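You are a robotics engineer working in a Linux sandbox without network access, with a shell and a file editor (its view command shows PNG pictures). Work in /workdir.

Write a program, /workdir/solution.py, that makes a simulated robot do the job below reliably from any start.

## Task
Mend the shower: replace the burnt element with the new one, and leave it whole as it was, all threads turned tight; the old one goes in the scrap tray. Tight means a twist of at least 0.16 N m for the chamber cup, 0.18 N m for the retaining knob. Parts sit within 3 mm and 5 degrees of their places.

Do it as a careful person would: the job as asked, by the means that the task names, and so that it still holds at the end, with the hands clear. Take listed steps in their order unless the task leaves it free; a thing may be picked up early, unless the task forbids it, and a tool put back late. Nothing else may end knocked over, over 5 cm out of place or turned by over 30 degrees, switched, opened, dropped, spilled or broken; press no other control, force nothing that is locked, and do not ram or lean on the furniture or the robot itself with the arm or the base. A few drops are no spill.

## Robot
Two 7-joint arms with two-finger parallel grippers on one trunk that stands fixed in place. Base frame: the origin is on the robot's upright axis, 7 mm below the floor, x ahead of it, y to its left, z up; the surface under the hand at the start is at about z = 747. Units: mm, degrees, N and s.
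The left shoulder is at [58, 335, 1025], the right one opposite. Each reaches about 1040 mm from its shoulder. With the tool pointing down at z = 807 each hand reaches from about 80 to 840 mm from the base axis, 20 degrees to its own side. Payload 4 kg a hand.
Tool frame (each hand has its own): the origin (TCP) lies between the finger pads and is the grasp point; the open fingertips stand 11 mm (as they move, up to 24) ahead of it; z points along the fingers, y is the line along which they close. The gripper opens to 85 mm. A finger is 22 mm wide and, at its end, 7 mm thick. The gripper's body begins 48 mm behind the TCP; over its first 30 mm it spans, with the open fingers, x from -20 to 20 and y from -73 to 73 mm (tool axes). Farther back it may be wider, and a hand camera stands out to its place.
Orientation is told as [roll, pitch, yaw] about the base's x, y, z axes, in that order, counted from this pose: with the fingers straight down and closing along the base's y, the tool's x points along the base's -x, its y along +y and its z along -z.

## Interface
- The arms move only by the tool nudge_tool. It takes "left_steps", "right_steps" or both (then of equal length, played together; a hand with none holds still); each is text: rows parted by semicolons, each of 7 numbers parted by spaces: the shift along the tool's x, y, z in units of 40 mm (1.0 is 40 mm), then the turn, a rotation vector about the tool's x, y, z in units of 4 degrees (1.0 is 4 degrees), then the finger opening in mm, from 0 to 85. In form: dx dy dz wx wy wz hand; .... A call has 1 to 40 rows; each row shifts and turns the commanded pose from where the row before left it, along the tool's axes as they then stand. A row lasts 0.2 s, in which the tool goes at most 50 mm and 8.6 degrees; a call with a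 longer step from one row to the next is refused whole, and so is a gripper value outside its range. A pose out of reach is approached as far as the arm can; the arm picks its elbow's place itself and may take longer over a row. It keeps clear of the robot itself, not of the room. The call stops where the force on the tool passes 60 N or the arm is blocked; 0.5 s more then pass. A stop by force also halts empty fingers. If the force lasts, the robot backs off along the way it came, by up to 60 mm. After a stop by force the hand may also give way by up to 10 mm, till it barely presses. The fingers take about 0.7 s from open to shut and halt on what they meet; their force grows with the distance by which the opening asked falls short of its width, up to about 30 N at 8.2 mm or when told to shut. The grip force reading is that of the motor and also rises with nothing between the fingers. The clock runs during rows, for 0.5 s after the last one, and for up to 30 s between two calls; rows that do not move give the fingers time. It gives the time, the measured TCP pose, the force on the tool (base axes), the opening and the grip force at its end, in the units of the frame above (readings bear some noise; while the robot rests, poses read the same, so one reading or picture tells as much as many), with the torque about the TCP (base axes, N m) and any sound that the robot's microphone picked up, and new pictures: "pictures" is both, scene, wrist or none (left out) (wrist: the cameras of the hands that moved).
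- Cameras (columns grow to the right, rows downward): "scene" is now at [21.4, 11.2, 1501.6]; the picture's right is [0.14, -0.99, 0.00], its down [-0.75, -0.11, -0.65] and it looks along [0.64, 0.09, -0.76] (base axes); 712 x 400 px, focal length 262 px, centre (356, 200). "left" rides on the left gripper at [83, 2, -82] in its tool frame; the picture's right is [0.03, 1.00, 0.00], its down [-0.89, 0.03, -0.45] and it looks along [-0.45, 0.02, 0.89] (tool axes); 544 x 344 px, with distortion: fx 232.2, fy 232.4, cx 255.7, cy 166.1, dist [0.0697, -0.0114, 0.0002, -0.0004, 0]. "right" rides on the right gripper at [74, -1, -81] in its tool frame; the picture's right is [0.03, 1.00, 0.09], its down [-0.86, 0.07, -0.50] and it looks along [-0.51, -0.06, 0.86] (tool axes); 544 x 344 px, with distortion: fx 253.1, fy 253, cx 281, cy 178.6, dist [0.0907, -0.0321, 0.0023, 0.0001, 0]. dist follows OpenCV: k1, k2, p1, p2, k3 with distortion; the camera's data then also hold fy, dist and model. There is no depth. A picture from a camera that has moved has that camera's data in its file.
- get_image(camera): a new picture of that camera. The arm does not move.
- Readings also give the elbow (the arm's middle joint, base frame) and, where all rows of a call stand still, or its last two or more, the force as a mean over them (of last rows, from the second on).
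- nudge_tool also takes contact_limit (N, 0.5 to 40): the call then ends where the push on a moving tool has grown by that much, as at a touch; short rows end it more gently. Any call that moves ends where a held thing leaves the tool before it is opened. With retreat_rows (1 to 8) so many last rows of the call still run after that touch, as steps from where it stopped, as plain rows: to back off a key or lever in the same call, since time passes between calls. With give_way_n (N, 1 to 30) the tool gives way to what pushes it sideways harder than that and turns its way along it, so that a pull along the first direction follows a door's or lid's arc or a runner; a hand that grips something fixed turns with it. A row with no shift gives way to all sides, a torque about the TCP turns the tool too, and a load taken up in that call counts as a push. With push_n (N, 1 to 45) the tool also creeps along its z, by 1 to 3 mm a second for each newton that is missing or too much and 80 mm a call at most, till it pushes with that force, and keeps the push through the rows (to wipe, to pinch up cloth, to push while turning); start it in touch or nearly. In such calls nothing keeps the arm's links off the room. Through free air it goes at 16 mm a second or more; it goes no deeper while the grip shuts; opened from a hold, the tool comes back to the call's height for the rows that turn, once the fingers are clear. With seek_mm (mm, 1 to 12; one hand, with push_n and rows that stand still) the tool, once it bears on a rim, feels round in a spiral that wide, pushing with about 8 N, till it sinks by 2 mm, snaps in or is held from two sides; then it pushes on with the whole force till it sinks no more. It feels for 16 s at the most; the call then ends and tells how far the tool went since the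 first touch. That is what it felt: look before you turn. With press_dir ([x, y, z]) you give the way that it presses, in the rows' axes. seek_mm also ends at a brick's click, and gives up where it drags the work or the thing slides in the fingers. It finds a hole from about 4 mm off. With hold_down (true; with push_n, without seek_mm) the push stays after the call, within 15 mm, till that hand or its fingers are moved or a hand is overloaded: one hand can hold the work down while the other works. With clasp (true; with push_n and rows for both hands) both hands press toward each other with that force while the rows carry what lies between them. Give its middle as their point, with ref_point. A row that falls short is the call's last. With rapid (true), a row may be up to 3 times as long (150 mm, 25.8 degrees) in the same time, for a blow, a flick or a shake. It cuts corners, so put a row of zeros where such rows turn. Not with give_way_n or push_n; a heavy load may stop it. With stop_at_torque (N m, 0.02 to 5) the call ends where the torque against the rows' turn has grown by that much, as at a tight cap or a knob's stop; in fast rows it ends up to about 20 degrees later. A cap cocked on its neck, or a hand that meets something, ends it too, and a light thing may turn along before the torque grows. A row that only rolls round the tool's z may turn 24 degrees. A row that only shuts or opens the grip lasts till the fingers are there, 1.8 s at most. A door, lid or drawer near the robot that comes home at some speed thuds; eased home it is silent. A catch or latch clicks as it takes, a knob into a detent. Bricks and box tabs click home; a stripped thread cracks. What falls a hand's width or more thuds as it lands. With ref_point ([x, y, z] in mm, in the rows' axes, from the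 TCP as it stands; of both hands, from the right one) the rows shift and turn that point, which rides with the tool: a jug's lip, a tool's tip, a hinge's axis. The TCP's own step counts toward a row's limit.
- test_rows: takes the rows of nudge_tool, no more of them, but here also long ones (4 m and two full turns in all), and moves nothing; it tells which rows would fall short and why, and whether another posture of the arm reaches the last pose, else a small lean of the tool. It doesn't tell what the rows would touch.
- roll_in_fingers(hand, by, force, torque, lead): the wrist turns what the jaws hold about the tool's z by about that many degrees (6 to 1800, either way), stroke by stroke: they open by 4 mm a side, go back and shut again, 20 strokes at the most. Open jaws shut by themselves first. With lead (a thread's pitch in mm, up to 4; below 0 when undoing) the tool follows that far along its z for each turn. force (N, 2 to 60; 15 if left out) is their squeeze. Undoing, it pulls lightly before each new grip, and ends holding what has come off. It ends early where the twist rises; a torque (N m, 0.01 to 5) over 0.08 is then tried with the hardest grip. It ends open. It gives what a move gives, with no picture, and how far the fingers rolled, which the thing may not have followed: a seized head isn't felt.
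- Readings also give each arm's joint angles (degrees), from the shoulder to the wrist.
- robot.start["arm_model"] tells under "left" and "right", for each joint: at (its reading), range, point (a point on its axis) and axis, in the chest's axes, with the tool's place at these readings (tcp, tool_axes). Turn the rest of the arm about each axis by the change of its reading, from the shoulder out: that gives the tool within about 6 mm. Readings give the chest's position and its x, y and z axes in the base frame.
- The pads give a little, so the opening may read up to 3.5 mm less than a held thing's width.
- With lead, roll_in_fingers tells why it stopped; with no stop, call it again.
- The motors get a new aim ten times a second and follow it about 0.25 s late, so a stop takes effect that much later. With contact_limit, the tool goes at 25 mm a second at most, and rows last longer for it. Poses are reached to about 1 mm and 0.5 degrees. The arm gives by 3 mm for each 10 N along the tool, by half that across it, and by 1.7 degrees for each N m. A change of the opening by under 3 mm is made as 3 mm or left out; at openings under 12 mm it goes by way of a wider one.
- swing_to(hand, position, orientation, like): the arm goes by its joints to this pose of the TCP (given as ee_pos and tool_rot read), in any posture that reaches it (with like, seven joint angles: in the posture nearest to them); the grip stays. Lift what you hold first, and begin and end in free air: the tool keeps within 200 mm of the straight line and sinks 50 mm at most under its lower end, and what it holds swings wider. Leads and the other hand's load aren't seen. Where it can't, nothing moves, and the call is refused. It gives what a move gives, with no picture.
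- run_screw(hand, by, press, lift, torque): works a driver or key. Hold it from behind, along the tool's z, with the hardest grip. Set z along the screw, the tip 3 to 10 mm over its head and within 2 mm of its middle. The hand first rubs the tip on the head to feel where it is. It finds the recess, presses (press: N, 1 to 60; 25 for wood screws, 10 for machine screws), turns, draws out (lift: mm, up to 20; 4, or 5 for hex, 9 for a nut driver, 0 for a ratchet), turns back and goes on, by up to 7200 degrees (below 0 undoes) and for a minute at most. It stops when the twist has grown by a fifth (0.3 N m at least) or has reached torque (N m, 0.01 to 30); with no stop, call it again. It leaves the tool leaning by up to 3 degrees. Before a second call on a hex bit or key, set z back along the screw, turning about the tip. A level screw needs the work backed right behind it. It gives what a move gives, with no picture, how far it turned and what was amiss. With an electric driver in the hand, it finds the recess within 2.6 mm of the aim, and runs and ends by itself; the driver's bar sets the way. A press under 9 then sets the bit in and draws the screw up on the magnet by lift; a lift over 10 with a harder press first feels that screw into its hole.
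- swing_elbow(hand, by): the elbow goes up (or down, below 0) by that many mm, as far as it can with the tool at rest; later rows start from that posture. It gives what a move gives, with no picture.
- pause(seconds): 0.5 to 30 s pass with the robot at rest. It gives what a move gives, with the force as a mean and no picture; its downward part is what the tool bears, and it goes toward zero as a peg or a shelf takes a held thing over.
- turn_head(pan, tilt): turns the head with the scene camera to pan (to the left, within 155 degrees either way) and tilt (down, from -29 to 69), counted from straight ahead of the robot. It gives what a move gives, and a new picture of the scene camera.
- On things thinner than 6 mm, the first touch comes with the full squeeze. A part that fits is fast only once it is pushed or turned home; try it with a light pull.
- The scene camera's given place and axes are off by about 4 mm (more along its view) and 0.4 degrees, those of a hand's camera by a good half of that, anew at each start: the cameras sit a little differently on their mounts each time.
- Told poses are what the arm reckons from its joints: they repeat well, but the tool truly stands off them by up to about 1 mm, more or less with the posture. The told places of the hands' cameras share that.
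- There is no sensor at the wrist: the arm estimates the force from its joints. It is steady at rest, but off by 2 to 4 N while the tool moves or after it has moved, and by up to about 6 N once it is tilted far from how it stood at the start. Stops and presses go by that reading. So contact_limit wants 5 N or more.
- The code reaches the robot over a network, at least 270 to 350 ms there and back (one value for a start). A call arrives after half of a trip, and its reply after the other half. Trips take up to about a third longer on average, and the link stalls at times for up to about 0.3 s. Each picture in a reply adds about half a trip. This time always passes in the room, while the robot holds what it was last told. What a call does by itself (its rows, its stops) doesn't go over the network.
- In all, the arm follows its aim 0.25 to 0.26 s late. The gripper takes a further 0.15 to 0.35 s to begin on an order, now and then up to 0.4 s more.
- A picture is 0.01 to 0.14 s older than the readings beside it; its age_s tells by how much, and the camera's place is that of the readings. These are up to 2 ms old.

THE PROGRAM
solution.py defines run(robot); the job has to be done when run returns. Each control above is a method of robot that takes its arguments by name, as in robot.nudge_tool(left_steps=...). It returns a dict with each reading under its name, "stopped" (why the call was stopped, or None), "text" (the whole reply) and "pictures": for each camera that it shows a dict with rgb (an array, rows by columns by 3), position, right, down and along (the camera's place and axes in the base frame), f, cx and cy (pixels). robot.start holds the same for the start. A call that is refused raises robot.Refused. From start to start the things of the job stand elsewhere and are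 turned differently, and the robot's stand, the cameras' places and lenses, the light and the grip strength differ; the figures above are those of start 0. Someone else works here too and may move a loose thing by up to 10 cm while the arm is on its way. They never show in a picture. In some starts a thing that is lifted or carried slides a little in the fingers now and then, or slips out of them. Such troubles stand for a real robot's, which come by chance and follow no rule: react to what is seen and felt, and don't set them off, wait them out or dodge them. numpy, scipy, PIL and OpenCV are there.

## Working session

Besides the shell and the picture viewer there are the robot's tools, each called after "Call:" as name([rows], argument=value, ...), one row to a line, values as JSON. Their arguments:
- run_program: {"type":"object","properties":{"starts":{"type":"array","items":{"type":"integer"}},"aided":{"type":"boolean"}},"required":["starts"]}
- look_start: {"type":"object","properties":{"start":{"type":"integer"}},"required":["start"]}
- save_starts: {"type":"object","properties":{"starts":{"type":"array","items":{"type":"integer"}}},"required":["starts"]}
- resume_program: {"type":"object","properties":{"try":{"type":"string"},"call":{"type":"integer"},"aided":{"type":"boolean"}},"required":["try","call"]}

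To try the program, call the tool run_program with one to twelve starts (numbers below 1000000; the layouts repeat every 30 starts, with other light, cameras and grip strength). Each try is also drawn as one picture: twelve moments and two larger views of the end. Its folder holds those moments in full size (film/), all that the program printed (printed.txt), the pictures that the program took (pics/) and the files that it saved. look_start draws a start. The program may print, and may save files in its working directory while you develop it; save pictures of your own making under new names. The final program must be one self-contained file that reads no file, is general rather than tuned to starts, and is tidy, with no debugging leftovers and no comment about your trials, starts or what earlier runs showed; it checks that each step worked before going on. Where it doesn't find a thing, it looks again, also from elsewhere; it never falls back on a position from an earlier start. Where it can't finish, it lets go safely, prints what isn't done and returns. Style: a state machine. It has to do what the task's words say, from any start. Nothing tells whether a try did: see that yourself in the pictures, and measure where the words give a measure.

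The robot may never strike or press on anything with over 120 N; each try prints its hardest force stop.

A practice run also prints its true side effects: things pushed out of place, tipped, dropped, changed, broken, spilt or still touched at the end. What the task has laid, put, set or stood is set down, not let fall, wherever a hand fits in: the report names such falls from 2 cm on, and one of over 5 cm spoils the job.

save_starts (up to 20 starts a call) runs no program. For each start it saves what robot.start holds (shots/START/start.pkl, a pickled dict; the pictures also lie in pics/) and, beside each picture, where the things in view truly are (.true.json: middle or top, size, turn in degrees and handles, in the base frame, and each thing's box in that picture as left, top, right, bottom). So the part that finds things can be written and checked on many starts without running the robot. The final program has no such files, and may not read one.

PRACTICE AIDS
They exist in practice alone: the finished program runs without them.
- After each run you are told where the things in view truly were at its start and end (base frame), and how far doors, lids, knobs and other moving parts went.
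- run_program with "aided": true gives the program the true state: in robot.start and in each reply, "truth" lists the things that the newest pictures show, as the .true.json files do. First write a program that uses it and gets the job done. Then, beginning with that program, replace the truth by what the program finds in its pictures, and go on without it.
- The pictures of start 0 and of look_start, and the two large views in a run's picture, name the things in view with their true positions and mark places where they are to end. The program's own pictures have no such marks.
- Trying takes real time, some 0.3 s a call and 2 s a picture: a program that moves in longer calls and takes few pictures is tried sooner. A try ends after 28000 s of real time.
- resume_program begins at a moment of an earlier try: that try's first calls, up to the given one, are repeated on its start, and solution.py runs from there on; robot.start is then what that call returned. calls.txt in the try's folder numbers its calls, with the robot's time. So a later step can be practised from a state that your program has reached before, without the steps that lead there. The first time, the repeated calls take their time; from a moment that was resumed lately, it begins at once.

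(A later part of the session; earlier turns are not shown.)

```bash
cd /workdir && ls && wc -l src/*.py dev/hooks.py && cat src/10_head.py src/60_arm.py
```

```text
dev
pics
runs
shots
solution.py
src
start0
  110 src/10_head.py
  114 src/20_shapes.py
  229 src/30_vision.py
  109 src/40_finding.py
  134 src/50_bench.py
  220 src/60_arm.py
  384 src/70_skills.py
  296 src/80_job.py
   74 dev/hooks.py
 1670 total
"""Mend the electric shower: open it, swap the element, close it tight.

Lengths are in mm, angles in degrees, all in the robot's base frame unless noted.
"""
from collections import Counter, namedtuple

import cv2
import numpy as np
from scipy.optimize import least_squares
from scipy.spatial.transform import Rotation


class Setback(Exception):
    """A step did not work out. The state machine recovers and tries it again."""


# ---------------------------------------------------------------- geometry

X, Y, Z = np.eye(3)
TOOL_DOWN = np.diag([-1.0, 1.0, -1.0])


def unit(v):
    return v / np.maximum(np.linalg.norm(v, axis=-1, keepdims=True), 1e-9)


def length(v):
    return float(np.linalg.norm(v))


def level(v):
    """The horizontal part of a vector."""
    return np.asarray(v, float) * [1, 1, 0]


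def turn(vector):
    """The rotation matrix of a rotation vector."""
    return Rotation.from_rotvec(np.array(vector, float), degrees=True).as_matrix()


def turn_vector(matrix):
    return Rotation.from_matrix(matrix).as_rotvec(degrees=True)


def angle_between(a, b):
    return float(np.degrees(np.arctan2(length(np.cross(a, b)), a @ b)))


def turn_onto(a, b):
    """The shortest rotation that takes direction a to direction b."""
    about = np.cross(a, b)
    if length(about) < 1e-9:
        about = np.cross(a, X if abs(a[0]) < 0.9 else Y)
    return turn(unit(about) * angle_between(a, b))


def bearing(v):
    return float(np.degrees(np.arctan2(v[1], v[0])))


def heading(degrees):
    return turn(Z * degrees) @ X


def wrap(degrees):
    return (degrees + 180) % 360 - 180


def grid(*axes):
    """All combinations of the given values, one to a row."""
    return np.stack(np.meshgrid(*axes), -1).reshape(-1, len(axes)).astype(float)


class Pose:
    """A place p and the axes R of a frame."""

    def __init__(self, p, R=None):
        self.p = np.array(p, float)
        self.R = np.eye(3) if R is None else np.array(R, float)

    @property
    def axis(self):
        return self.R[:, 2]

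    def __matmul__(self, other):
        return Pose(self.out(other.p), self.R @ other.R)

    def inverse(self):
        return Pose(-self.p @ self.R, self.R.T)

    def out(self, points):
        return np.asarray(points, float) @ self.R.T + self.p

    def into(self, points):
        return (np.asarray(points, float) - self.p) @ self.R

    def shifted(self, by):
        return Pose(self.p + by, self.R)

    def rolled(self, degrees):
        return Pose(self.p, self.R @ turn(Z * degrees))

    def turned(self, rotation, about):
        return Pose(about + rotation @ (self.p - about), rotation @ self.R)

    def toward(self, other, share):
        return Pose(self.p + (other.p - self.p) * share,
                    self.R @ turn(turn_vector(self.R.T @ other.R) * share))


# ---------------------------------------------------------------- moving

WIDE = 85.0             # the gripper's full opening
CLEARANCE = 15.0        # kept from things while travelling
TOUCH = 6.0             # N, the change of force that counts as a touch
ROLL = 150.0            # how far the wrist rolls to either side
EASY_REACH, FULL_REACH = 0.972, 0.99    # shares of the stretched arm's length


def hand_points(opening):
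    """Points on the outside of the fingers, gripper, camera and wrist, in the tool's frame."""
    gap, tip = opening / 2, fingertip(opening)
    half = np.vstack([grid([-11, 0, 11], [gap, gap + 7], [tip, tip - 12]),
                      grid([-12, 0, 12], [gap, gap + 14], [tip - 25, tip - 40]),
                      grid([-20, 0, 20], [gap + 5, gap + 28], [tip - 52]),
                      grid([-24, 0, 24], [0, 25, 50, 76], [-45, -80]),
                      grid([-45, 0, 45], [0, 42], [-80, -130, -200, -310]),
                      grid([50, 80, 108], [0, 25, 48], [-62, -115])])
    return np.vstack([half, half * [1, -1, 1]])


class Arm:
    """One arm: its reach, and its moves over the bench."""

    def __init__(self, robot, side, bench):
        self.robot, self.side, self.bench = robot, side, bench
        self.mirror = 1 if side == "left" else -1
        model = robot.start["arm_model"][side]
        chest = Pose(robot.start["chest position"], np.transpose(robot.start["chest axes"]))
        joints = chest.out(model["point"])
        self.shoulder = level(joints[0]) + Z * joints[1, 2]
        self.upper, self.fore = length(joints[3] - joints[1]), length(joints[5] - joints[3])
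        self.hand = length(chest.out(model["tcp"]) - joints[5])
        self.home = self.stance(self.shoulder + [360, 90 * self.mirror, 5])
        self.reply = robot.start
        self.aim = self.pose            # the commanded pose
        self.opening = WIDE             # the commanded opening
        self.load = self.held = None    # the loose part in the fingers, and its pose in the tool
        self.heard = ""

    def reading(self, name):
        return np.array(self.reply[f"{self.side}_{name}"], float)

    @property
    def pose(self):
        axes = Rotation.from_euler("xyz", self.reading("tool_rot"), degrees=True).as_matrix()
        return Pose(self.reading("ee_pos"), axes @ TOOL_DOWN)

    @property
    def width(self):
        return float(self.reading("gripper_width"))

    @property
    def miss(self):
        """How far the tool is from its commanded pose, in mm or degrees."""
        off = self.aim.inverse() @ self.pose
        return max(length(off.p), length(turn_vector(off.R)))

    @property
    def snapped(self):
        """Whether a push fit was last heard to snap in rather than to pop out."""
        return self.heard.rfind("snap") > self.heard.rfind("pop")

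    # ---- poses

    def stance(self, point, roll=0.0, axis=-Z):
        """The tool at the point, pointing along the axis; unrolled, its camera is on the far side."""
        upright = turn(Z * (bearing(point - self.shoulder) + 180)) @ TOOL_DOWN
        return Pose(point, turn_onto(-Z, axis) @ upright).rolled(roll)

    def roll_of(self, pose):
        return bearing(self.stance(pose.p, 0, pose.axis).R.T @ pose.R[:, 0])

    def to_wrist(self, pose):
        return pose.p - pose.axis * self.hand - self.shoulder

    def leant(self, pose, reach=EASY_REACH):
        """The pose, leant outward as little as brings it within reach."""
        about = np.cross(unit(level(pose.p - self.shoulder)), Z)
        for _ in range(120):
            if length(self.to_wrist(pose)) < reach * (self.upper + self.fore):
                break
            pose = pose.turned(turn(about * 0.5), pose.p)
        return pose

    def posture(self, pose):
        """The joint angles that reach the pose with the elbow up."""
        reach = self.to_wrist(pose)
        cosine = (reach @ reach - self.upper ** 2 - self.fore ** 2) / (2 * self.upper * self.fore)
        elbow = np.degrees(np.arccos(np.clip(cosine, -1, 1)))
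        lift = angle_between(Z, reach) - bearing(X * self.upper + heading(elbow) * self.fore)
        forearm = turn(Z * bearing(reach)) @ turn(Y * (lift + elbow))
        twist, bend, roll = Rotation.from_matrix(forearm.T @ pose.R).as_euler("ZYZ", degrees=True)
        return [-self.mirror * bearing(reach), lift, 0.0, float(elbow),
                self.mirror * float(twist), float(bend), self.mirror * wrap(float(roll) + 180)]

    def is_easy(self, pose):
        """Whether the arm gets to the pose well clear of its joints' ends and dead points."""
        _, _, _, elbow, twist, bend, roll = self.posture(pose)
        return (18 < elbow < 138 and abs(twist) < 100 and 20 < bend < 110 and abs(roll) < ROLL + 5
                and abs(self.roll_of(pose)) < 170 and abs(roll * self.mirror - self.roll_of(pose)) < 90)

    def room(self, pose, margin=CLEARANCE, opening=None, without=None):
        """How far the hand and its load could sink from the pose before they meet something."""
        points = hand_points(self.width if opening is None else opening)
        if self.load and self.load is not without:
            points = np.vstack([points, self.held.out(self.load.shape.rims()), self.held.p])
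        points = pose.out(points)
        return float((points[:, 2] - self.bench.heights(points, margin, without or self.load)).min())

    def cleared(self, pose, clearance=CLEARANCE):
        return pose.shifted(Z * max(clearance - self.room(pose), 0))

    # ---- moves

    def note(self, reply):
        """Take in a reply, and return why it stopped. A load that has left the fingers is a setback."""
        self.reply = reply
        self.heard += str(reply.get("heard") or "")
        stopped = reply["stopped"] or ("out of reach" if "out of reach" in reply["text"] else None)
        if stopped:
            self.aim = self.pose
        if self.load:
            part, part.pose = self.load, self.pose @ self.held
            if self.width < 12 or "left the" in (stopped or ""):
                self.load, part.lost = None, True
                raise Setback(f"the {part.name} slipped out of the fingers")
        return stopped

    def play(self, poses, **options):
        """Run one row to each pose. Returns why the move was stopped, or None."""
        for first in range(0, len(poses), 40):
            rows, last = [], self.aim
            for pose in poses[first:first + 40]:
                step, last = last.inverse() @ pose, pose
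                numbers = [*step.p / 40, *turn_vector(step.R) / 4, self.opening]
                rows.append(" ".join(f"{number:.5f}" for number in numbers))
            reply = self.robot.nudge_tool(**{f"{self.side}_steps": "; ".join(rows)}, **options)
            self.aim = last
            stopped = self.note(reply)
            if stopped:
                return stopped
        return None

    def line(self, targets, step):
        """Poses along straight lines through the targets, a row apart."""
        poses, start = [], self.aim
        for target in targets:
            count = 1 + int(max(length(target.p - start.p) / step,
                                length(turn_vector(start.R.T @ target.R)) / 7.5))
            poses += [self.leant(start.toward(target, (k + 1) / count), FULL_REACH) for k in range(count)]
            start = poses[-1]
        return poses

    def go(self, *targets, step=35.0):
        """Move through free air. After a push the commanded pose has crept away, and it takes a second go."""
        for _ in range(3):
            stopped = self.play(self.line(targets, step))
            if stopped:
                raise Setback(f"the {self.side} arm was stopped: {stopped}")
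            if self.miss > 3:
                self.play([self.aim])
            dbg('   track', self.pose.p - self.aim.p, turn_vector(self.pose.R @ self.aim.R.T))  #dbg
            if self.miss <= 3:
                self.aim = self.aim.toward(self.pose, 0.2)      # works off a lasting offset, move by move
                return
            self.aim, targets = self.pose, targets[-1:]
        raise Setback(f"the {self.side} arm fell short of its aim")

    def feel(self, target, limit=TOUCH, step=2.0):
        """Move toward the target until something resists. True if something did."""
        start = self.aim
        way = unit(target.p - start.p)
        if not self.play(self.line([target], step), contact_limit=limit):
            return self.miss > 3
        share = (self.pose.p - start.p) @ way / length(target.p - start.p)
        self.aim = self.leant(start.toward(target, share), FULL_REACH)
        return True

    def roll(self, degrees, feed=0.0, step=22.0, **options):
        """Roll about the tool's axis while feeding along it. True if the roll was stopped."""
        shares = np.linspace(0, 1, 2 + int(abs(degrees) / step))[1:]
        poses = [self.aim.shifted(self.aim.axis * feed * k).rolled(degrees * k) for k in shares]
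        return bool(self.play(poses, **options))

    def press(self, force, **options):
        """Push straight down with this force, starting in touch."""
        self.play([self.aim] * 8, push_n=force, press_dir=(-Z @ self.aim.R).tolist(), **options)
        self.aim = self.pose

    def set_fingers(self, opening):
        self.opening = float(np.clip(opening, 0, WIDE))
        self.play([self.aim])

    def travel(self, target):
        """Go to the target over the top of everything on the bench."""
        start = self.aim
        ends = np.array([[*pose.p, *pose.axis, self.roll_of(pose)] for pose in (start, target)])
        turning = np.hypot(ends[1, 6] - ends[0, 6], angle_between(start.axis, target.axis))
        count = 2 + int(max(length(target.p - start.p) / 34, turning / 6.5))
        way = [self.stance(row[:3], row[6], unit(row[3:6])) for row in np.linspace(*ends, count)]
        lowest = max(pose.p[2] - self.room(pose) for pose in way) + CLEARANCE
        self.go(*[pose.shifted(Z * max(lowest - pose.p[2], 0)) for pose in way], target)

    def swing_home(self):
        """Go home by the joints, which also brings the arm into its elbow-up posture."""
        angles = Rotation.from_matrix(self.home.R @ TOOL_DOWN).as_euler("xyz", degrees=True)
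        self.note(self.robot.swing_to(hand=self.side, position=self.home.p.tolist(),
                                      orientation=angles.tolist(), like=self.posture(self.home)))
        self.aim = self.home

    @property
    def at_home(self):
        return length(self.pose.p - self.home.p) < 10

    def go_home(self):
        if not self.at_home:
            self.travel(self.home)
```

```bash
cd /workdir && cat src/70_skills.py
```

```text
# ---------------------------------------------------------------- handling

SNUG, TIGHT = 0.35, 0.42    # N m: ends the quick strokes; is then measured at rest
PUSH_HOME = (20, 32, 45)    # N, tried in turn on the element's push fit
SAFE_PULL = 12.0            # N, less than the shower weighs


class Hand(Arm):
    """An arm with its camera, and what it can do with the parts."""

    def __init__(self, robot, side, bench):
        super().__init__(robot, side, bench)
        self.fix = self.white = None    # the camera's mount error and its colour of white
        self.shower = None              # the shower's foot, as this arm reckons it
        self.scale = 1.0

    # ---- looking and feeling

    def look(self):
        picture = self.robot.get_image(camera=self.side)["pictures"][self.side]
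        return View(picture, self.fix, self.pose, self.width, self.white)

    def look_from(self, point, roll=0.0):
        self.travel(self.leant(self.cleared(self.stance(point, roll))))
        if self.opening < WIDE and not self.load:
            self.set_fingers(WIDE)
        return self.look()

    def look_over(self, point, height):
        """A view of the point from above and a little short of it, clear of the fingers."""
        return self.look_from(point + Z * height - unit(level(point - self.shoulder)) * 15)

    def look_round(self, point, rolls):
        views = [self.look_from(point, rolls[0])]
        for by in np.diff(rolls):
            self.roll(by)
            views.append(self.look())
        return views

    def touch(self, top, force=None):
        """Feel with shut fingers how high a top stands that is expected at this point.

        With a force, it is first pressed down with that.
        """
        above = self.leant(self.stance(top + Z * 40, np.clip(self.roll_of(self.aim), -ROLL, ROLL)))
        tool = Pose(top - above.axis * fingertip(0), above.R)
        self.travel(tool.shifted(Z * 16))
        self.set_fingers(0)
        if not self.feel(tool.shifted(-Z * 14), step=1.5):
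            raise Setback("the fingers felt nothing where the top should be")
        if force:
            self.press(force)
            return self.touch(top)
        height = self.pose.out(hand_points(0))[:, 2].min()
        self.go(tool.shifted(Z * 16))
        self.set_fingers(WIDE)
        dbg('touch', 'height-top %.2f' % (height - top[2]))  #dbg
        return height

    def survey(self):
        """Measure the closed shower's place and size, and with them this hand's camera."""
        self.fix = self.white = None
        foot = self.bench.shower
        views = [self.look_over(foot.out(Z * SHOWER.height), 100)]
        guess = spot(views[0], SHOWER, level_ground(foot.p[2]), foot)
        if not guess:
            raise Setback(f"the {self.side} camera does not show the shower")
        rough = fit(views, SHOWER, Pose(guess.p), 10, 0, reaches=(14, 8, 4, 2)).pose
        eye = views[0].camera.p
        views += self.look_round(rough.out(Z * (SHOWER.height + 55)), (0, 120, -120))
        # one view can't tell a small, near shower from a large, far one; the others decide
        size, rough = max(((k, fit(views, SHOWER.scaled(k), Pose(eye + (rough.p - eye) * k), 2, 0, reaches=(8, 4, 2),
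                                   mount=(2.5, 0.3))) for k in np.arange(0.91, 1.1, 0.03)),
                          key=lambda sized: sized[1].support)
        shape = SHOWER.scaled(size)
        settings = dict(tilt=0, size=0.04, mount=(2.5, 0.3), reaches=(10, 5, 3, 2, 2))
        seen = fit(views, shape, rough.pose, (5, 5, 8), **settings)
        if seen.support < 0.6 or seen.holes < 25:
            raise Setback(f"what the {self.side} camera shows is not the closed shower")
        top = seen.pose.out(Z * shape.height * seen.scale)
        top[2] = self.touch(top)
        found = fit(views, shape, Pose(top - Z * shape.height), (3, 3, 0), **settings)
        self.shower, self.fix, self.scale = found.pose, found.fix, size * found.scale
        for view in views:
            view.camera = view.told @ self.fix
        pixels, paints = cover_pixels(views[1], SHOWER.scaled(self.scale), self.shower)
        self.white = np.percentile(sample(views[1].rgb, pixels[paints == "white"]), 20, axis=0) / 0.86
        dbg('survey', top, 'scale %.3f %.3f D %.1f' % (size * seen.scale, self.scale, self.scale * 124), self.fix.p, self.white, 'sup %.2f' % found.support, truth('retaining knob'), truth('spray plate'))  #dbg
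        return views

    def see_shower(self):
        """Find the shower's axis anew. Returns "knob", "plate", "burnt element" or None: what shows on top."""
        side = 1 if self.roll_of(self.aim) > 0 else -1
        views = self.look_round(self.shower.out(Z * (SHOWER.height * self.scale + 50)), (80 * side, -80 * side))
        settings = dict(tilt=0, size=0.005, reaches=(14, 8, 4, 2, 2))
        found = fit(views, BOWL.under(PLATE, PLATE_SEAT).scaled(self.scale), self.shower, 4, **settings)
        covered = found.holes > 25
        if not covered:
            found = fit(views, OPEN_SHOWER.scaled(self.scale), self.shower, (4, 4, 0.5), **settings)
        dbg('see_shower', found.pose.p - self.shower.p, 'sup %.2f holes %d' % (found.support, found.holes), truth('clamped shower body'))  #dbg
        if found.support < 0.5:
            raise Setback("the shower is not where it was")
        self.shower = self.shower.shifted(level(found.pose.p - self.shower.p))

        def shows(paint, height):
            face = self.shower.out(Shape([(8, height, height, paint)]).rims() * self.scale)
            dbg('shows', paint, [sample(view.match(paint), view.project(face)).mean() for view in views])  #dbg
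            return np.mean([sample(view.match(paint), view.project(face)) for view in views]) > 0.3

        if covered:
            return "knob" if shows("blue", SHOWER.height) else "plate"
        return "burnt element" if shows("char", ELEMENT_SEAT + BURNT.height) else None

    def measure(self, part, guess):
        """Look closely, from two sides, for the part at about this pose. True if it is there."""
        aimed = guess.out(Z * part.shape.height / 2)
        point = aimed + Z * (part.shape.height / 2 + 50)
        if self.posture(self.stance(point))[3] > 140:
            return False
        outside = np.clip(wrap(bearing(aimed - self.shoulder) - bearing(aimed - self.shower.p)), -90, 90)
        for spread in (45, 60):
            rolls = sorted((outside - spread, outside + spread), key=lambda roll: abs(roll - self.roll_of(self.aim)))
            views = [self.look_from(point, rolls[0])]
            seen = self.bench.spot(views[0], part, guess, lambda place: length(level(place - aimed)) < 60)
            if not seen:
                continue
            views.append(self.look_from(point, rolls[1]))
            sight = unit(seen.out(Z * part.shape.height / 2) - views[0].camera.p)
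            found = max((fit(views, part.shape, seen.shifted(sight * depth), 5, 10, reaches=(8, 5, 3, 2, 2))
                         for depth in (0, -7, 7, -14)), key=lambda found: found.support)
            dbg('   free fit', found.pose.out(Z * part.shape.height / 2), found.pose.axis, 'sup %.2f' % found.support)  #dbg
            found = self.settled(views, part, found)
            alike = np.mean([likeness(view, part.shape, found.pose) for view in views])
            dbg('measure', part.name, found.pose.out(Z * part.shape.height / 2), found.pose.axis, 'sup %.2f holes %d' % (found.support, found.holes), [round(likeness(view, part.shape, found.pose), 2) for view in views], truth(part.name))  #dbg
            if found.support > 0.5 and alike > 0.25 and (found.holes > 20 or not part.shape.sieve):
                part.pose, part.lost = found.pose, False
                return True
        return False

    def settled(self, views, part, found):
        """The fit again, with the part standing or lying flat, if it nearly does so."""
        axis, middle = found.pose.axis, found.pose.out(Z * part.shape.height / 2)
        flat = np.ptp(self.bench.heights(found.pose.out(part.shape.rims() * [0.3, 0.3, 1]), 0, part)) == 0
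        lying = turn(Z * bearing(axis)) @ turn(Y * (90 - part.shape.taper))
        for axes, tilt in [(np.eye(3), 0), (turn(Y * 180), 0)] + [(lying, (10, 0))] * int(flat):
            if angle_between(axis, axes[:, 2]) < 16:
                rest = Pose(middle - axes[:, 2] * part.shape.height / 2, axes)
                return fit(views, part.shape, rest, 3, tilt, reaches=(5, 3, 2, 2))
        return found

    # ---- picking and placing

    def reach_round(self, tool, width):
        """Come down to the pose with the fingers open round a thing of this width."""
        self.set_fingers(width + 20)
        self.travel(tool.shifted(Z * 30))
        if self.feel(tool, step=3.0) and self.pose.p[2] > tool.p[2] + 3:
            raise Setback("something is in the way of the fingers")

    def shut_on(self, part, width):
        self.set_fingers(0)
        dbg('shut', part.name, 'w-width %.1f' % (self.width - width), 'off', self.pose.into(part.middle))  #dbg
        if not -4.5 < self.width - width < 2.5:
            raise Setback(f"the fingers missed the {part.name}")
        closing = self.pose.R[:, 1]
        part.pose = part.pose.shifted(closing * (closing @ (self.pose.p - part.middle)))

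    def hold(self, part):
        self.load, self.held, part.mounted = part, self.pose.inverse() @ part.pose, False
        self.first_sight = self.look()  #dbg
        dbg('base', part.name, truth_in(self, part))  #dbg

    def take(self, part, lean=0.0):
        """Grip an upright part along its axis. Shutting from two sides centres it in the fingers."""
        def grip(roll):
            return self.stance(part.grip_point, roll, -part.pose.axis)

        def cramped(rolls):
            room = min(self.room(grip(roll), 6, part.width + 20, part) for roll in np.linspace(*rolls, 5))
            return room < 3, abs(rolls[0] - self.roll_of(self.aim)) + abs(rolls[1])

        pairs = [(roll - by, roll + by) for roll in range(-105, 106, 15) for by in (45, -45)]
        first, second = min(pairs, key=cramped)
        self.reach_round(grip(first), part.width)
        self.shut_on(part, part.width)
        self.set_fingers(part.width + 16)
        self.roll(second - first)
        self.go(grip(second) @ Pose(np.zeros(3), turn(Y * lean)))
        self.shut_on(part, part.width)
        self.hold(part)

    def placings(self, part, held, axes):
        """Poses of the part, resting on free spots with these axes turned about the vertical, that the arm can make."""
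        for spot_ in self.bench.free_spots(part, self.shoulder)[:40:4]:
            poses = [part.shape.resting(turn(Z * yaw) @ axes, spot_) for yaw in range(0, 360, 15)]
            tools = [pose @ held.inverse() for pose in poses]
            good = [pose for pose, tool in zip(poses, tools)
                    if self.is_easy(tool) and self.room(tool, 10, WIDE, part) > 3]
            if good:
                return good
        return []

    def put_aside(self, axis=Z):
        """Set the load down on a free spot, standing (axis up) or lying (axis level)."""
        part = self.load

        def effort(pose):
            tool = pose @ self.held.inverse()
            crosswise = abs(pose.axis @ unit(level(pose.p - self.shoulder)))
            inward = pose.axis @ unit(level(self.shower.p - pose.p))
            return (abs(self.roll_of(tool) - self.roll_of(self.aim)) + 3 * abs(self.posture(tool)[5] - 65)
                    + 400 * crosswise + 100 * inward)

        poses = self.placings(part, self.held, turn_onto(part.pose.axis, axis) @ part.pose.R)
        if not poses:
            raise Setback(f"there is no free spot for the {part.name}")
        self.set_down(min(poses, key=effort))

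    def set_down(self, pose):
        """Lower the load until it rests at about this pose, let go and back off."""
        part = self.load
        tool = self.leant(pose @ self.held.inverse())
        self.travel(self.leant(tool.shifted(Z * 15)))
        dbg_hold(self)  #dbg
        self.go(tool.shifted(Z * 12))
        if not self.feel(tool.shifted(-Z * 16)) or self.pose.p[2] > tool.p[2] + 9:
            raise Setback(f"the {part.name} did not come to rest where it should")
        dbg('set_down', part.name, 'dz %.1f' % (self.pose.p[2] - tool.p[2]))  #dbg
        self.let_go()

    def let_go(self):
        self.load = None
        self.set_fingers(self.width + 20)
        self.go(self.aim.shifted(Z * 35), step=15)

    def slanted_grips(self, part):
        """Fingertip grips on a part that lies or stands on its head, as (tool pose, width)."""
        axis = part.pose.axis
        across = [unit(np.cross(Z, axis))] if axis[2] > -0.7 else [heading(a) for a in range(0, 180, 30)]

        def round_(ring):
            middle = part.pose.out(Z * (ring.low + ring.high) / 2)
            return [(middle, line, 2 * ring.radius, 0.55 * ring.radius) for line in across]

        lines = round_(part.handle) if axis[2] > -0.7 else []
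        if abs(axis[2]) < 0.5 and part.shape.height < 60:
            lines += [(part.middle, axis, part.shape.height, depth) for depth in (6, 0, -5)]
        lines += round_(part.shape.rings[0])
        for point, line, width, depth in lines:
            for slant in (45, -35, 35, -45, 0, 20, -20):
                for closing in (line, -line):
                    down = unit(closing * closing[2] - Z)
                    axes = np.c_[np.cross(closing, down), closing, down] @ turn(Y * slant)
                    yield Pose(point - axes @ [-3 * np.sign(slant), 0, fingertip(width) - depth], axes), width

    def turn_up(self, part, margin):
        """Stand the part up if it can be gripped for that; else lay it down where it can."""
        grips = [(tool, width) for tool, width in self.slanted_grips(part) if self.is_easy(tool)
                 and min(self.room(tool, margin, width + more, part) for more in (0, 20)) > 1]
        plans = [(tool, width, Z) for tool, width in grips if tool.axis @ part.pose.axis < -0.45]
        for tool, width in sorted(grips, key=lambda grip: round(grip[0].axis[2], 1)):
            lying = part.pose.axis if part.pose.axis[2] > -0.7 else -tool.axis
            plans.append((tool, width, unit(level(lying))))
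        for tool, width, axis in plans:
            if self.placings(part, tool.inverse() @ part.pose, turn_onto(part.pose.axis, axis) @ part.pose.R):
                dbg('turn_up', 'width %.0f' % width, 'tool axis', tool.axis, 'x', tool.R[:, 0], 'goal', axis, np.round(self.posture(tool)))  #dbg
                self.reach_round(tool, width)
                self.shut_on(part, width)
                self.hold(part)
                self.put_aside(axis)
                return
        raise Setback(f"the {part.name} lies where it can't be gripped")

    # ---- work on the shower

    def lean_for(self, point):
        return angle_between(self.leant(self.stance(point)).axis, -Z)

    def lift_off(self, part, lean=0.0):
        """Grip a part that sits on the shower unthreaded, and draw it off."""
        self.reach_round(self.stance(part.grip_point) @ Pose(np.zeros(3), turn(Y * lean)), part.width)
        self.shut_on(part, part.width)
        self.hold(part)
        self.draw_up(self.cleared(self.aim, 6).p[2] - self.aim.p[2])

    def draw_up(self, by):
        """Pull the load straight up; where it sticks, ease it with a twist and pull again."""
        start = self.aim
        for twist in (0, 15, -15, 0):
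            if not self.feel(start.shifted(Z * by).rolled(twist), SAFE_PULL, 3.0):
                return
        self.feel(start.shifted(-Z))
        part, self.load = self.load, None
        part.mounted = True
        raise Setback(f"the {part.name} does not come off the shower with a light pull")

    def regrip(self, part, height, roll, opening):
        """Let go of a part on its thread, roll back and grip it again."""
        point = level(self.shower.p) + Z * height
        self.go(Pose(point, self.aim.R))
        self.set_fingers(part.width + 14)
        self.roll(roll - self.roll_of(self.aim))
        self.go(self.stance(point, roll))
        self.set_fingers(opening)

    def unscrew(self, part):
        """Undo the part stroke by stroke, until a light pull lifts it."""
        self.reach_round(self.stance(part.grip_point, ROLL), part.width)
        self.shut_on(part, part.width)
        for stroke in range(1, 15):
            self.roll(-2 * ROLL, -1.8, step=15)
            height = self.pose.p[2]
            self.feel(self.aim.shifted(Z * 9), step=1.2)
            dbg('unscrew', 'h %.1f rise %.1f' % (height - part.grip_point[2], self.pose.p[2] - height))  #dbg
            if self.pose.p[2] > height + 6:
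                part.pose = part.pose.shifted(Z * (self.pose.p[2] - part.grip_point[2]))
                self.hold(part)
                return
            self.regrip(part, min(height, part.grip_point[2] + 2 + stroke * part.pitch * ROLL / 180), ROLL, 0)
        raise Setback(f"the {part.name} does not come off its thread")

    def take_off(self, part):
        """Take the top part off the shower."""
        part.mount(self.shower)
        if part.pitch:
            self.unscrew(part)
            self.draw_up(BURNT.height * self.scale)
        else:
            self.lift_off(part)

    def over_seat(self):
        return (self.pose @ self.held).p[2] - self.shower.p[2] - self.load.seat

    def offer(self, roll):
        """Lower the load onto the shower's axis until it has found its way in."""
        part = self.load

        def tool(over):
            foot = self.shower.p + Z * (part.seat + over)
            pose = Pose(foot) @ self.held.inverse()
            return pose.turned(turn(Z * (self.roll_of(pose) - roll)), foot)

        clear = tool(CLEARANCE - self.room(tool(0)))
        self.travel(clear)
        dbg_hold(self)  #dbg
        self.go(clear)
        self.feel(tool(-5))
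        dbg('offer', part.name, 'over %.1f' % self.over_seat(), 'foot off', level((self.pose @ self.held).p - self.shower.p))  #dbg
        if part.entry < self.over_seat() < part.shape.height + 15:
            self.press(8, seek_mm=5)
            dbg('offer sought', part.name, 'over %.1f' % self.over_seat(), 'foot off', level((self.pose @ self.held).p - self.shower.p))  #dbg
            self.feel(self.aim.shifted(-Z * (self.over_seat() + 5)))
        if self.over_seat() > part.entry:
            self.draw_up(clear.p[2] - self.aim.p[2])
            raise Setback(f"the {part.name} does not find its way in")

    def screw_down(self, part):
        """Run the gripped part down its thread and turn it tight. Returns the twist measured."""
        gentle = self.width - 4
        self.set_fingers(gentle)
        for _ in range(int(part.turns * 180 / ROLL) + 9):
            feed = part.pitch * ROLL / 180 + 0.6
            snug = self.roll(ROLL - self.roll_of(self.aim), feed, step=12, stop_at_torque=SNUG)
            dbg('screw', snug, 'z %.1f roll %.0f' % (self.pose.p[2] - self.shower.p[2] - part.seat - part.handle.high + 1, self.roll_of(self.pose)), self.reading("ft_torque")[2], self.reading("ft_force"))  #dbg
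            self.regrip(part, self.pose.p[2], -ROLL, 0 if snug else gentle)
            if snug:
                twist = self.tighten()
                if twist > TIGHT:
                    return twist
                self.set_fingers(gentle)
        raise Setback(f"the {part.name} does not get tight")

    def tighten(self):
        """Turn on in small steps until the twist, read at rest, is enough. Returns the last twist."""
        unloaded = max(self.reading("ft_torque")[2], 0.0)
        for _ in range(30):
            self.roll(1.2)
            twist = self.reading("ft_torque")[2] - unloaded
            dbg('twist %.2f (%.2f)' % (twist, unloaded))  #dbg
            if twist > TIGHT:
                break
        return twist
```

```bash
cd /workdir && cat src/80_job.py dev/hooks.py dev/sub.py dev/build.py
```

```text
# ---------------------------------------------------------------- the job

class Repair:
    """The state machine. Each state does one step, checks it, and returns the next state."""

    TRIES = 5
    HEAD_TURNS = ((0, 52), (12, 46), (-12, 58), (25, 52), (-25, 52))

    def __init__(self, robot):
        self.robot, self.bench = robot, Bench()
        self.parts = self.bench.parts
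        self.hands = [Hand(robot, side, self.bench) for side in ("left", "right")]
        self.working = self.hands[0]
        self.state = self.look_around
        self.setbacks = Counter()
        self.scale = 1.0
        self.aside = []         # what has been taken off the shower, in that order
        self.undone = ["take the burnt element out and put it in the scrap tray",
                       "fit the new element", "leave the shower closed and tight"]

    def run(self):
        redo = {self.check_tray: self.scrap_burnt_element, self.check_new_element: self.fit_new_element}
        self.state = dbg_resume(self) or self.state  #dbg
        while self.state:
            dbg_state(self.state.__name__, self)  #dbg
            try:
                self.state = self.state()
            except (Setback, self.robot.Refused) as trouble:
                print(f"{self.state.__name__}: {trouble}")
                self.setbacks[self.state] += 1
                self.free_hands()
                given_up = self.setbacks[self.state] >= self.TRIES
                self.state = None if given_up else redo.get(self.state, self.state)
        self.withdraw()
        print("Not done: " + "; ".join(self.undone) if self.undone else "The shower is mended.")

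    # ---- states

    def look_around(self):
        """Find the mat, the shower and the tray, and let each hand measure the shower."""
        tries = self.setbacks[self.look_around]
        for hand in self.hands:
            hand.swing_home()
        scene = self.scene(tries)
        self.bench.see_mat(scene, ROUGH_HEIGHT)
        shower = spot(scene, SHOWER, level_ground(ROUGH_HEIGHT))
        if not shower:
            raise Setback("the shower is not in view")
        self.map_bench(scene, Pose(shower.p), 0.0)
        for hand in self.hands:
            views = self.use(hand).survey()
        self.scale = np.mean([hand.scale for hand in self.hands])
        seen = fit([scene], SHOWER.scaled(self.scale), Pose(shower.p), 10, 0, reaches=(3, 2, 2)).pose
        rays = [unit(pose.out(Z * PLATE_SEAT) - scene.camera.p) for pose in (seen, hand.shower)]
        scene.camera = scene.camera.turned(turn_onto(*rays), scene.camera.p)
        self.bench.see_mat(scene, hand.shower.p[2])
        self.map_bench(scene, hand.shower, stand_direction(views, hand.shower, self.scale))
        return self.stand_new_element

    def stand_new_element(self):
        """Find the new element and stand it on its foot, ready to be taken."""
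        if "new element" not in self.parts:
            away_from_tray = unit(self.bench.shower.p - self.bench.tray.pose.p)
            self.parts["new element"] = Part("new element", self.scale, self.bench.shower.shifted(away_from_tray * 200))
            self.parts["new element"].lost = True
        self.stand_up(self.parts["new element"])
        return self.open_shower

    def open_shower(self):
        """Take off what is on top and put it aside, until the burnt element shows."""
        cup = self.parts.get("cup")
        top = (self.use(self.nearest(self.bench.shower.p)).see_shower()
               or ("cup" if cup and (cup.mounted or cup.lost) else "burnt element"))
        if top == "burnt element" and "cover" not in self.parts and self.parts["plate"].mounted:
            self.join_cover().lost = True
        stack = [self.parts[name] for name in ("cover", "knob", "plate", "cup", "burnt element") if name in self.parts]
        part = self.parts.get(top, stack[0])
        part.mount(self.working.shower)
        self.aside = stack[:stack.index(part)]
        for dropped in [part for part in self.aside if part.lost]:
            self.stand_up(dropped)
        if top == "burnt element":
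            return self.scrap_burnt_element
        hand = self.use(self.nearest(self.bench.shower.p))
        hand.take_off(part)
        if part.name == "knob" and self.plate_came_along(hand):
            hand.hold(self.join_cover())
        hand.put_aside()
        return self.open_shower

    def scrap_burnt_element(self):
        """Pull the burnt element and set it down in the tray."""
        hand, part = self.use(self.nearest(self.bench.tray.pose.p)), self.parts["burnt element"]
        if hand.see_shower() == part.name:
            part.mount(hand.shower)
            hand.lift_off(part, hand.lean_for(part.grip_point + Z * 30))
        else:
            self.stand_up(part, hand)
            self.use(hand).take(part)
        self.see_tray(hand)
        tray = self.bench.tray
        floor = level(tray.pose.p) + Z * tray.floor
        poses = [Pose(floor, turn(Z * yaw)) for yaw in range(0, 360, 15)]

        def awkward(pose):
            wanted = pose.shifted(Z * 15) @ hand.held.inverse()
            tool = hand.leant(wanted)
            return (hand.room(tool) < 0, not hand.is_easy(tool), hand.room(tool, 30) < -20,
                    20 * angle_between(tool.axis, wanted.axis) + abs(hand.roll_of(tool)))

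        hand.set_down(min(poses, key=awkward))
        return self.check_tray

    def check_tray(self):
        hand, part = self.use(self.nearest(self.bench.tray.pose.p)), self.parts["burnt element"]
        view = self.see_tray(hand)
        pose = self.bench.spot(view, part, part.pose, lambda place: self.bench.tray.gap(place) < 0)
        if pose:
            part.pose = pose
        else:
            self.find(part)
        if self.bench.tray.gap(part.middle) > -8:
            raise Setback("the burnt element is not in the tray")
        self.undone.pop(0)
        return self.fit_new_element

    def fit_new_element(self):
        """Push the new element into the socket."""
        part = self.parts["new element"]
        if part.mounted and self.working.snapped:
            return self.check_new_element
        self.use(self.nearest(part.pose.p)).see_shower()
        hand = self.stand_up(part)
        if length(level(part.middle - hand.shower.p)) < OPEN_SHOWER.radius:
            hand.lift_off(part, hand.lean_for(part.grip_point + Z * 35))
            hand.put_aside()
            hand = self.stand_up(part)
        lean = hand.lean_for(hand.shower.out(Z * (part.seat + part.shape.height + 35)))
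        hand.take(part, lean)
        hand.heard = ""
        hand.offer(0.0)
        hand.press(PUSH_HOME[0])
        dbg('pushed', 'over %.1f' % hand.over_seat(), hand.heard)  #dbg
        part.mount(hand.shower)
        hand.let_go()
        return self.check_new_element

    def check_new_element(self):
        """It has to have snapped in, and to stand at its height."""
        hand, part = self.working, self.parts["new element"]
        top = part.pose.out(Z * part.shape.height)
        for force in PUSH_HOME[1:]:
            proud = hand.touch(top, None if hand.snapped else force) - top[2]
            if hand.snapped and abs(proud) < 3:
                self.undone.pop(0)
                return self.close_shower
        raise Setback(f"the new element is not home, it stands {proud:.1f} mm proud")

    def close_shower(self):
        """Put back the last thing taken off, turn it tight, and feel that it sits at its height."""
        hand, part = self.use(self.nearest(self.bench.shower.p)), self.aside[-1]
        if not part.lost:
            hand.see_shower()
        if part.mounted:
            hand.take_off(part)
            hand.put_aside()
        hand = self.stand_up(part, hand)
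        hand.take(part)
        hand.offer(-ROLL if part.pitch else 0.0)
        hand.load = None
        part.mount(hand.shower)
        if part.pitch:
            twist = hand.screw_down(part)
            print(f"The {part.name} took a twist of {twist:.2f} N m.")
        hand.let_go()
        if part.pitch:
            top = part.pose.out(Z * part.shape.height)
            proud = hand.touch(top) - top[2]
            if abs(proud) > 1.8:
                raise Setback(f"the {part.name} is tight {proud:.1f} mm off its seat")
        self.aside.pop()
        return self.close_shower if self.aside else self.check_shower

    def check_shower(self):
        if self.use(self.nearest(self.bench.shower.p)).see_shower() != "knob":
            raise Setback("the shower does not look whole")
        self.undone.pop(0)
        return None

    # ---- helpers

    def nearest(self, point):
        return min(self.hands, key=lambda hand: length(point - hand.shoulder))

    def use(self, hand):
        """The hand, once the other one is out of its way."""
        for other in self.hands:
            if other is not hand:
                other.go_home()
        self.working = hand
        return hand

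    def hand_for(self, point, preferred=None):
        """The preferred hand if the point is well within its reach, else the nearest one."""
        if preferred and preferred.is_easy(preferred.stance(point)) and not preferred.lean_for(point + Z * 120):
            return self.use(preferred)
        return self.use(self.nearest(point))

    def find(self, part, preferred=None):
        """Measure the part where it is expected, or else search all round. Returns the hand over it."""
        hand = self.hand_for(part.pose.p, preferred)
        if not part.lost and hand.measure(part, part.pose):
            return hand
        part.lost, mistaken = True, []
        for point in sorted(self.bench.lookouts(), key=lambda point: length(point - part.pose.p)):
            view = self.hand_for(point, preferred).look_over(point, 200)
            for _ in range(3):
                guess = self.bench.spot(view, part, None, lambda place: all(
                    length(level(place - wrong)) > 30 for wrong in mistaken))
                if not guess:
                    break
                if self.hand_for(guess.p, preferred).measure(part, guess):
                    return self.working
                mistaken.append(guess.out(Z * part.shape.height / 2))
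        raise Setback(f"the {part.name} is nowhere to be seen")

    def stand_up(self, part, preferred=None):
        """Find the part and leave it standing upright. Returns the hand over it."""
        margin = 6.0 + 5.0 * (self.setbacks[self.state] % 3)    # of the fingers from edges
        for _ in range(5):
            hand = self.find(part, preferred)
            if part.upright:
                return hand
            hand.turn_up(part, margin)
        raise Setback(f"the {part.name} won't stand up")

    def scene(self, tries=0):
        pan, tilt = self.HEAD_TURNS[tries % len(self.HEAD_TURNS)]
        return View(self.robot.turn_head(pan=pan, tilt=tilt)["pictures"]["scene"])

    def map_bench(self, scene, shower, direction):
        self.bench.set_shower(shower, self.scale, direction)
        self.bench.see_leaflet(scene)
        if not self.bench.see_tray(scene):
            raise Setback("the scrap tray is not in view")
        for name in ("burnt element", "cup", "plate", "knob"):
            self.parts[name] = Part(name, self.scale, shower)
            self.parts[name].mount(shower)
        dbg('bench', shower.p, direction, 'mat', self.bench.mat.pose.p, self.bench.mat.half, 'leaflet gap %.0f' % self.bench.leaflet.gap(shower.p), self.bench.leaflet.half, truth('clamped shower body'))  #dbg

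    def see_tray(self, hand):
        """Look at the tray from close by, as it may have been moved. Returns the view."""
        for tries in range(3):
            view = hand.look_over(self.bench.tray.pose.p, 130)
            if self.bench.see_tray(view):
                return view
            hand.go_home()
            self.bench.see_tray(self.scene(tries))
        raise Setback("the scrap tray is not in view")

    def cover_pose(self):
        return self.parts["knob"].pose @ Pose(Z * (CUP_SEAT - KNOB_SEAT) * self.scale)

    def plate_came_along(self, hand):
        """Undoing the knob may undo the cup's thread instead; then the spray holes hang under the knob."""
        found = fit([hand.look()], COVER.scaled(self.scale), self.cover_pose(), (2, 2, 6), 2, reaches=(14, 8, 4, 2, 2))
        dbg('came along', found.holes, found.pose.p - self.cover_pose().p)  #dbg
        return found.holes > 20

    def join_cover(self):
        self.parts["cover"] = Part("cover", self.scale, self.cover_pose())
        for name in ("cup", "plate", "knob"):
            del self.parts[name]
        return self.parts["cover"]

    def free_hands(self):
        """After a setback: set down what is held, open the fingers and back off upward."""
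        hand = self.working
        for step in ([hand.put_aside] if hand.load else []) + [hand.let_go]:
            try:
                step()
            except (Setback, self.robot.Refused) as trouble:
                print(f"freeing the {hand.side} hand: {trouble}")

    def withdraw(self):
        for hand in self.hands:
            try:
                hand.go_home() if self.parts else hand.swing_home()
            except (Setback, self.robot.Refused) as trouble:
                print(f"withdrawing the {hand.side} hand: {trouble}")


def run(robot):
    robot = DevRobot(robot)  #dbg
    Repair(robot).run()
    dbg_end()  #dbg


# ---- dev hooks
import pickle as _pickle, time as _time, builtins as _b
np.set_printoptions(precision=2, suppress=True, linewidth=250)
_S = dict(t=0.0, n=0, truth={}, log=None, notes=[])
_NAMES = {'knob': 'retaining knob', 'plate': 'spray plate', 'cup': 'chamber cup', 'cover': 'retaining knob'}
def dbg(*a):
    if _S['log'] is None: _S['log'] = open('log.txt', 'w')
    _b.print('[%d %.0f]' % (_S['n'], _S['t']), *a, file=_S['log'], flush=True)
def print(*a, **k):
    dbg('PRINT', *a); _b.print(*a, **k)
def truth(name):
    t = _S['truth'].get(_NAMES.get(name, name))
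    if not t: return ''
    return 'T:%s yaw %s tilt %s z %s size %s' % (t.get('centre', t.get('top')), t.get('yaw'), t.get('tilt'), t.get('foot_top_z'), t['size'][0])
def truth_in(hand, part):
    t = _S['truth'].get(_NAMES.get(part.name, part.name))
    if not t: return 'T:none'
    mid = part.pose.out(Z * ((part.handle.low + part.handle.high) / 2 if part.name == 'cover' else part.shape.height / 2))
    return 'T: off(tool) %s tilt %s/%.0f' % ((np.array(t['centre']) - mid) @ hand.pose.R, t['tilt'], angle_between(part.pose.axis, Z))
def dbg_state(name, job):
    dbg('STATE', name)
    if job.robot._f:
        class P(_pickle.Pickler):
            def persistent_id(s, o):
                if o is job.robot: return 'robot'
                if isinstance(o, type) and globals().get(o.__name__) is o: return o.__name__
                if isinstance(o, View): return 'none'
        with open('state_%d.pkl' % _S['n'], 'wb') as f: P(f).dump((name, {k: v for k, v in job.__dict__.items() if k not in ('setbacks', 'state')}))
def dbg_end(): dbg('END'); _b.print('t=%.0f calls=%d' % (_S['t'], _S['n']))
class DevRobot:
    def __init__(s, robot):
        s._r = robot; s.start = robot.start; s.Refused = robot.Refused
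        s._f = None if 'replay' in type(robot).__dict__ else open('rec.pkl', 'wb')
        s._save('start', {}, robot.start)
    def _save(s, name, kw, res):
        if not s._f: return
        r = dict(res); r['text'] = ''; kw = {}
        if not res.get('pictures'): r.pop('truth', None)
        r['pictures'] = {c: {**p, 'rgb': None} for c, p in (res.get('pictures') or {}).items()}
        _pickle.dump((name, kw, r), s._f); s._f.flush()
    def __getattr__(s, name):
        def call(**kw):
            res = getattr(s._r, name)(**kw)
            _S['n'] += 1; _S['t'] = res.get('time_s', _S['t'])
            s._save(name, kw, res)
            if res.get('pictures') and 'truth' in res: _S['truth'] = {t['name']: t for t in res['truth']}
            h = kw.get('hand') or ('left' if 'left_steps' in kw else 'right' if 'right_steps' in kw else None)
            if h:
                rows = kw.get(h + '_steps', '').split(';')
                opt = {k: v for k, v in kw.items() if not k.endswith('_steps') and k not in ('hand', 'like', 'position', 'orientation')}
                extra = [l[:150] for l in res['text'].split('\n') if not l.startswith(('left_', 'right_', 'time_s', 'chest', 'head', 'stopped')) and 'joints allow' not in l]
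                st = res['stopped'] or ''
                st = 'CONTACT' if 'as much as was asked' in st else 'TORQUE' if 'torque grew' in st else st
                dbg('  .', name[:5], h[0], len(rows), opt or '', 'p', res[h + '_ee_pos'], 'r', res[h + '_tool_rot'], 'F', res[h + '_ft_force'], 'Tz', res[h + '_ft_torque'][2], 'w', res[h + '_gripper_width'], res[h + '_finger_force'], 'j', [round(j) for j in res[h + '_joint angles']], st, *extra)
            else: dbg('  .', name, kw)
            return res
        return call

_RESUME = None
def dbg_resume(job):
    if not _RESUME: return None
    import base64, io
    class U(_pickle.Unpickler):
        def persistent_load(s, n): return job.robot if n == 'robot' else None if n == 'none' else globals()[n]
    name, d = U(io.BytesIO(base64.b64decode(_RESUME))).load()
    for old, new in zip(job.hands, d['hands']): new.__dict__.update({k: v for k, v in old.__dict__.items() if k not in new.__dict__})
    job.__dict__.update(d)
    return getattr(job, name)

def dbg_hold(h):
    h.look(); dbg('hold', h.load.name, truth_in(h, h.load))
#    dbg('pull', np.array(F), h.heard)
def sub(f,a,b):
    s=open(f).read(); assert s.count(a)==1,(f,a,s.count(a)); open(f,'w').write(s.replace(a,b))
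def cut(f, a, b, new):
    s=open(f).read(); i=s.index(a); j=s.index(b, i); open(f,'w').write(s[:i]+new+s[j:])
A='src/60_arm.py'; S='src/70_skills.py'; J='src/80_job.py'; B='src/50_bench.py'; P='src/20_shapes.py'; V='src/30_vision.py'; F='src/40_finding.py'; H='dev/hooks.py'
import sys, glob, os
os.chdir('/workdir')
text = ''.join(open(f).read().strip('\n') + '\n\n\n' for f in sorted(glob.glob('src/[0-9]*.py'))).rstrip('\n') + '\n'
if 'final' in sys.argv:
    text = ''.join(l for l in text.splitlines(True) if not l.rstrip().endswith('#dbg'))
else:
    text += open('dev/hooks.py').read()
    for extra in sys.argv[1:]:
        if extra.endswith('.pkl'):
            import base64; text += '_RESUME = %r\n' % base64.b64encode(open(extra, 'rb').read())
        else: text += open(extra).read()
compile(text, 'solution.py', 'exec')
open('solution.py', 'w').write(text)
print(len(text.splitlines()), 'lines')
```

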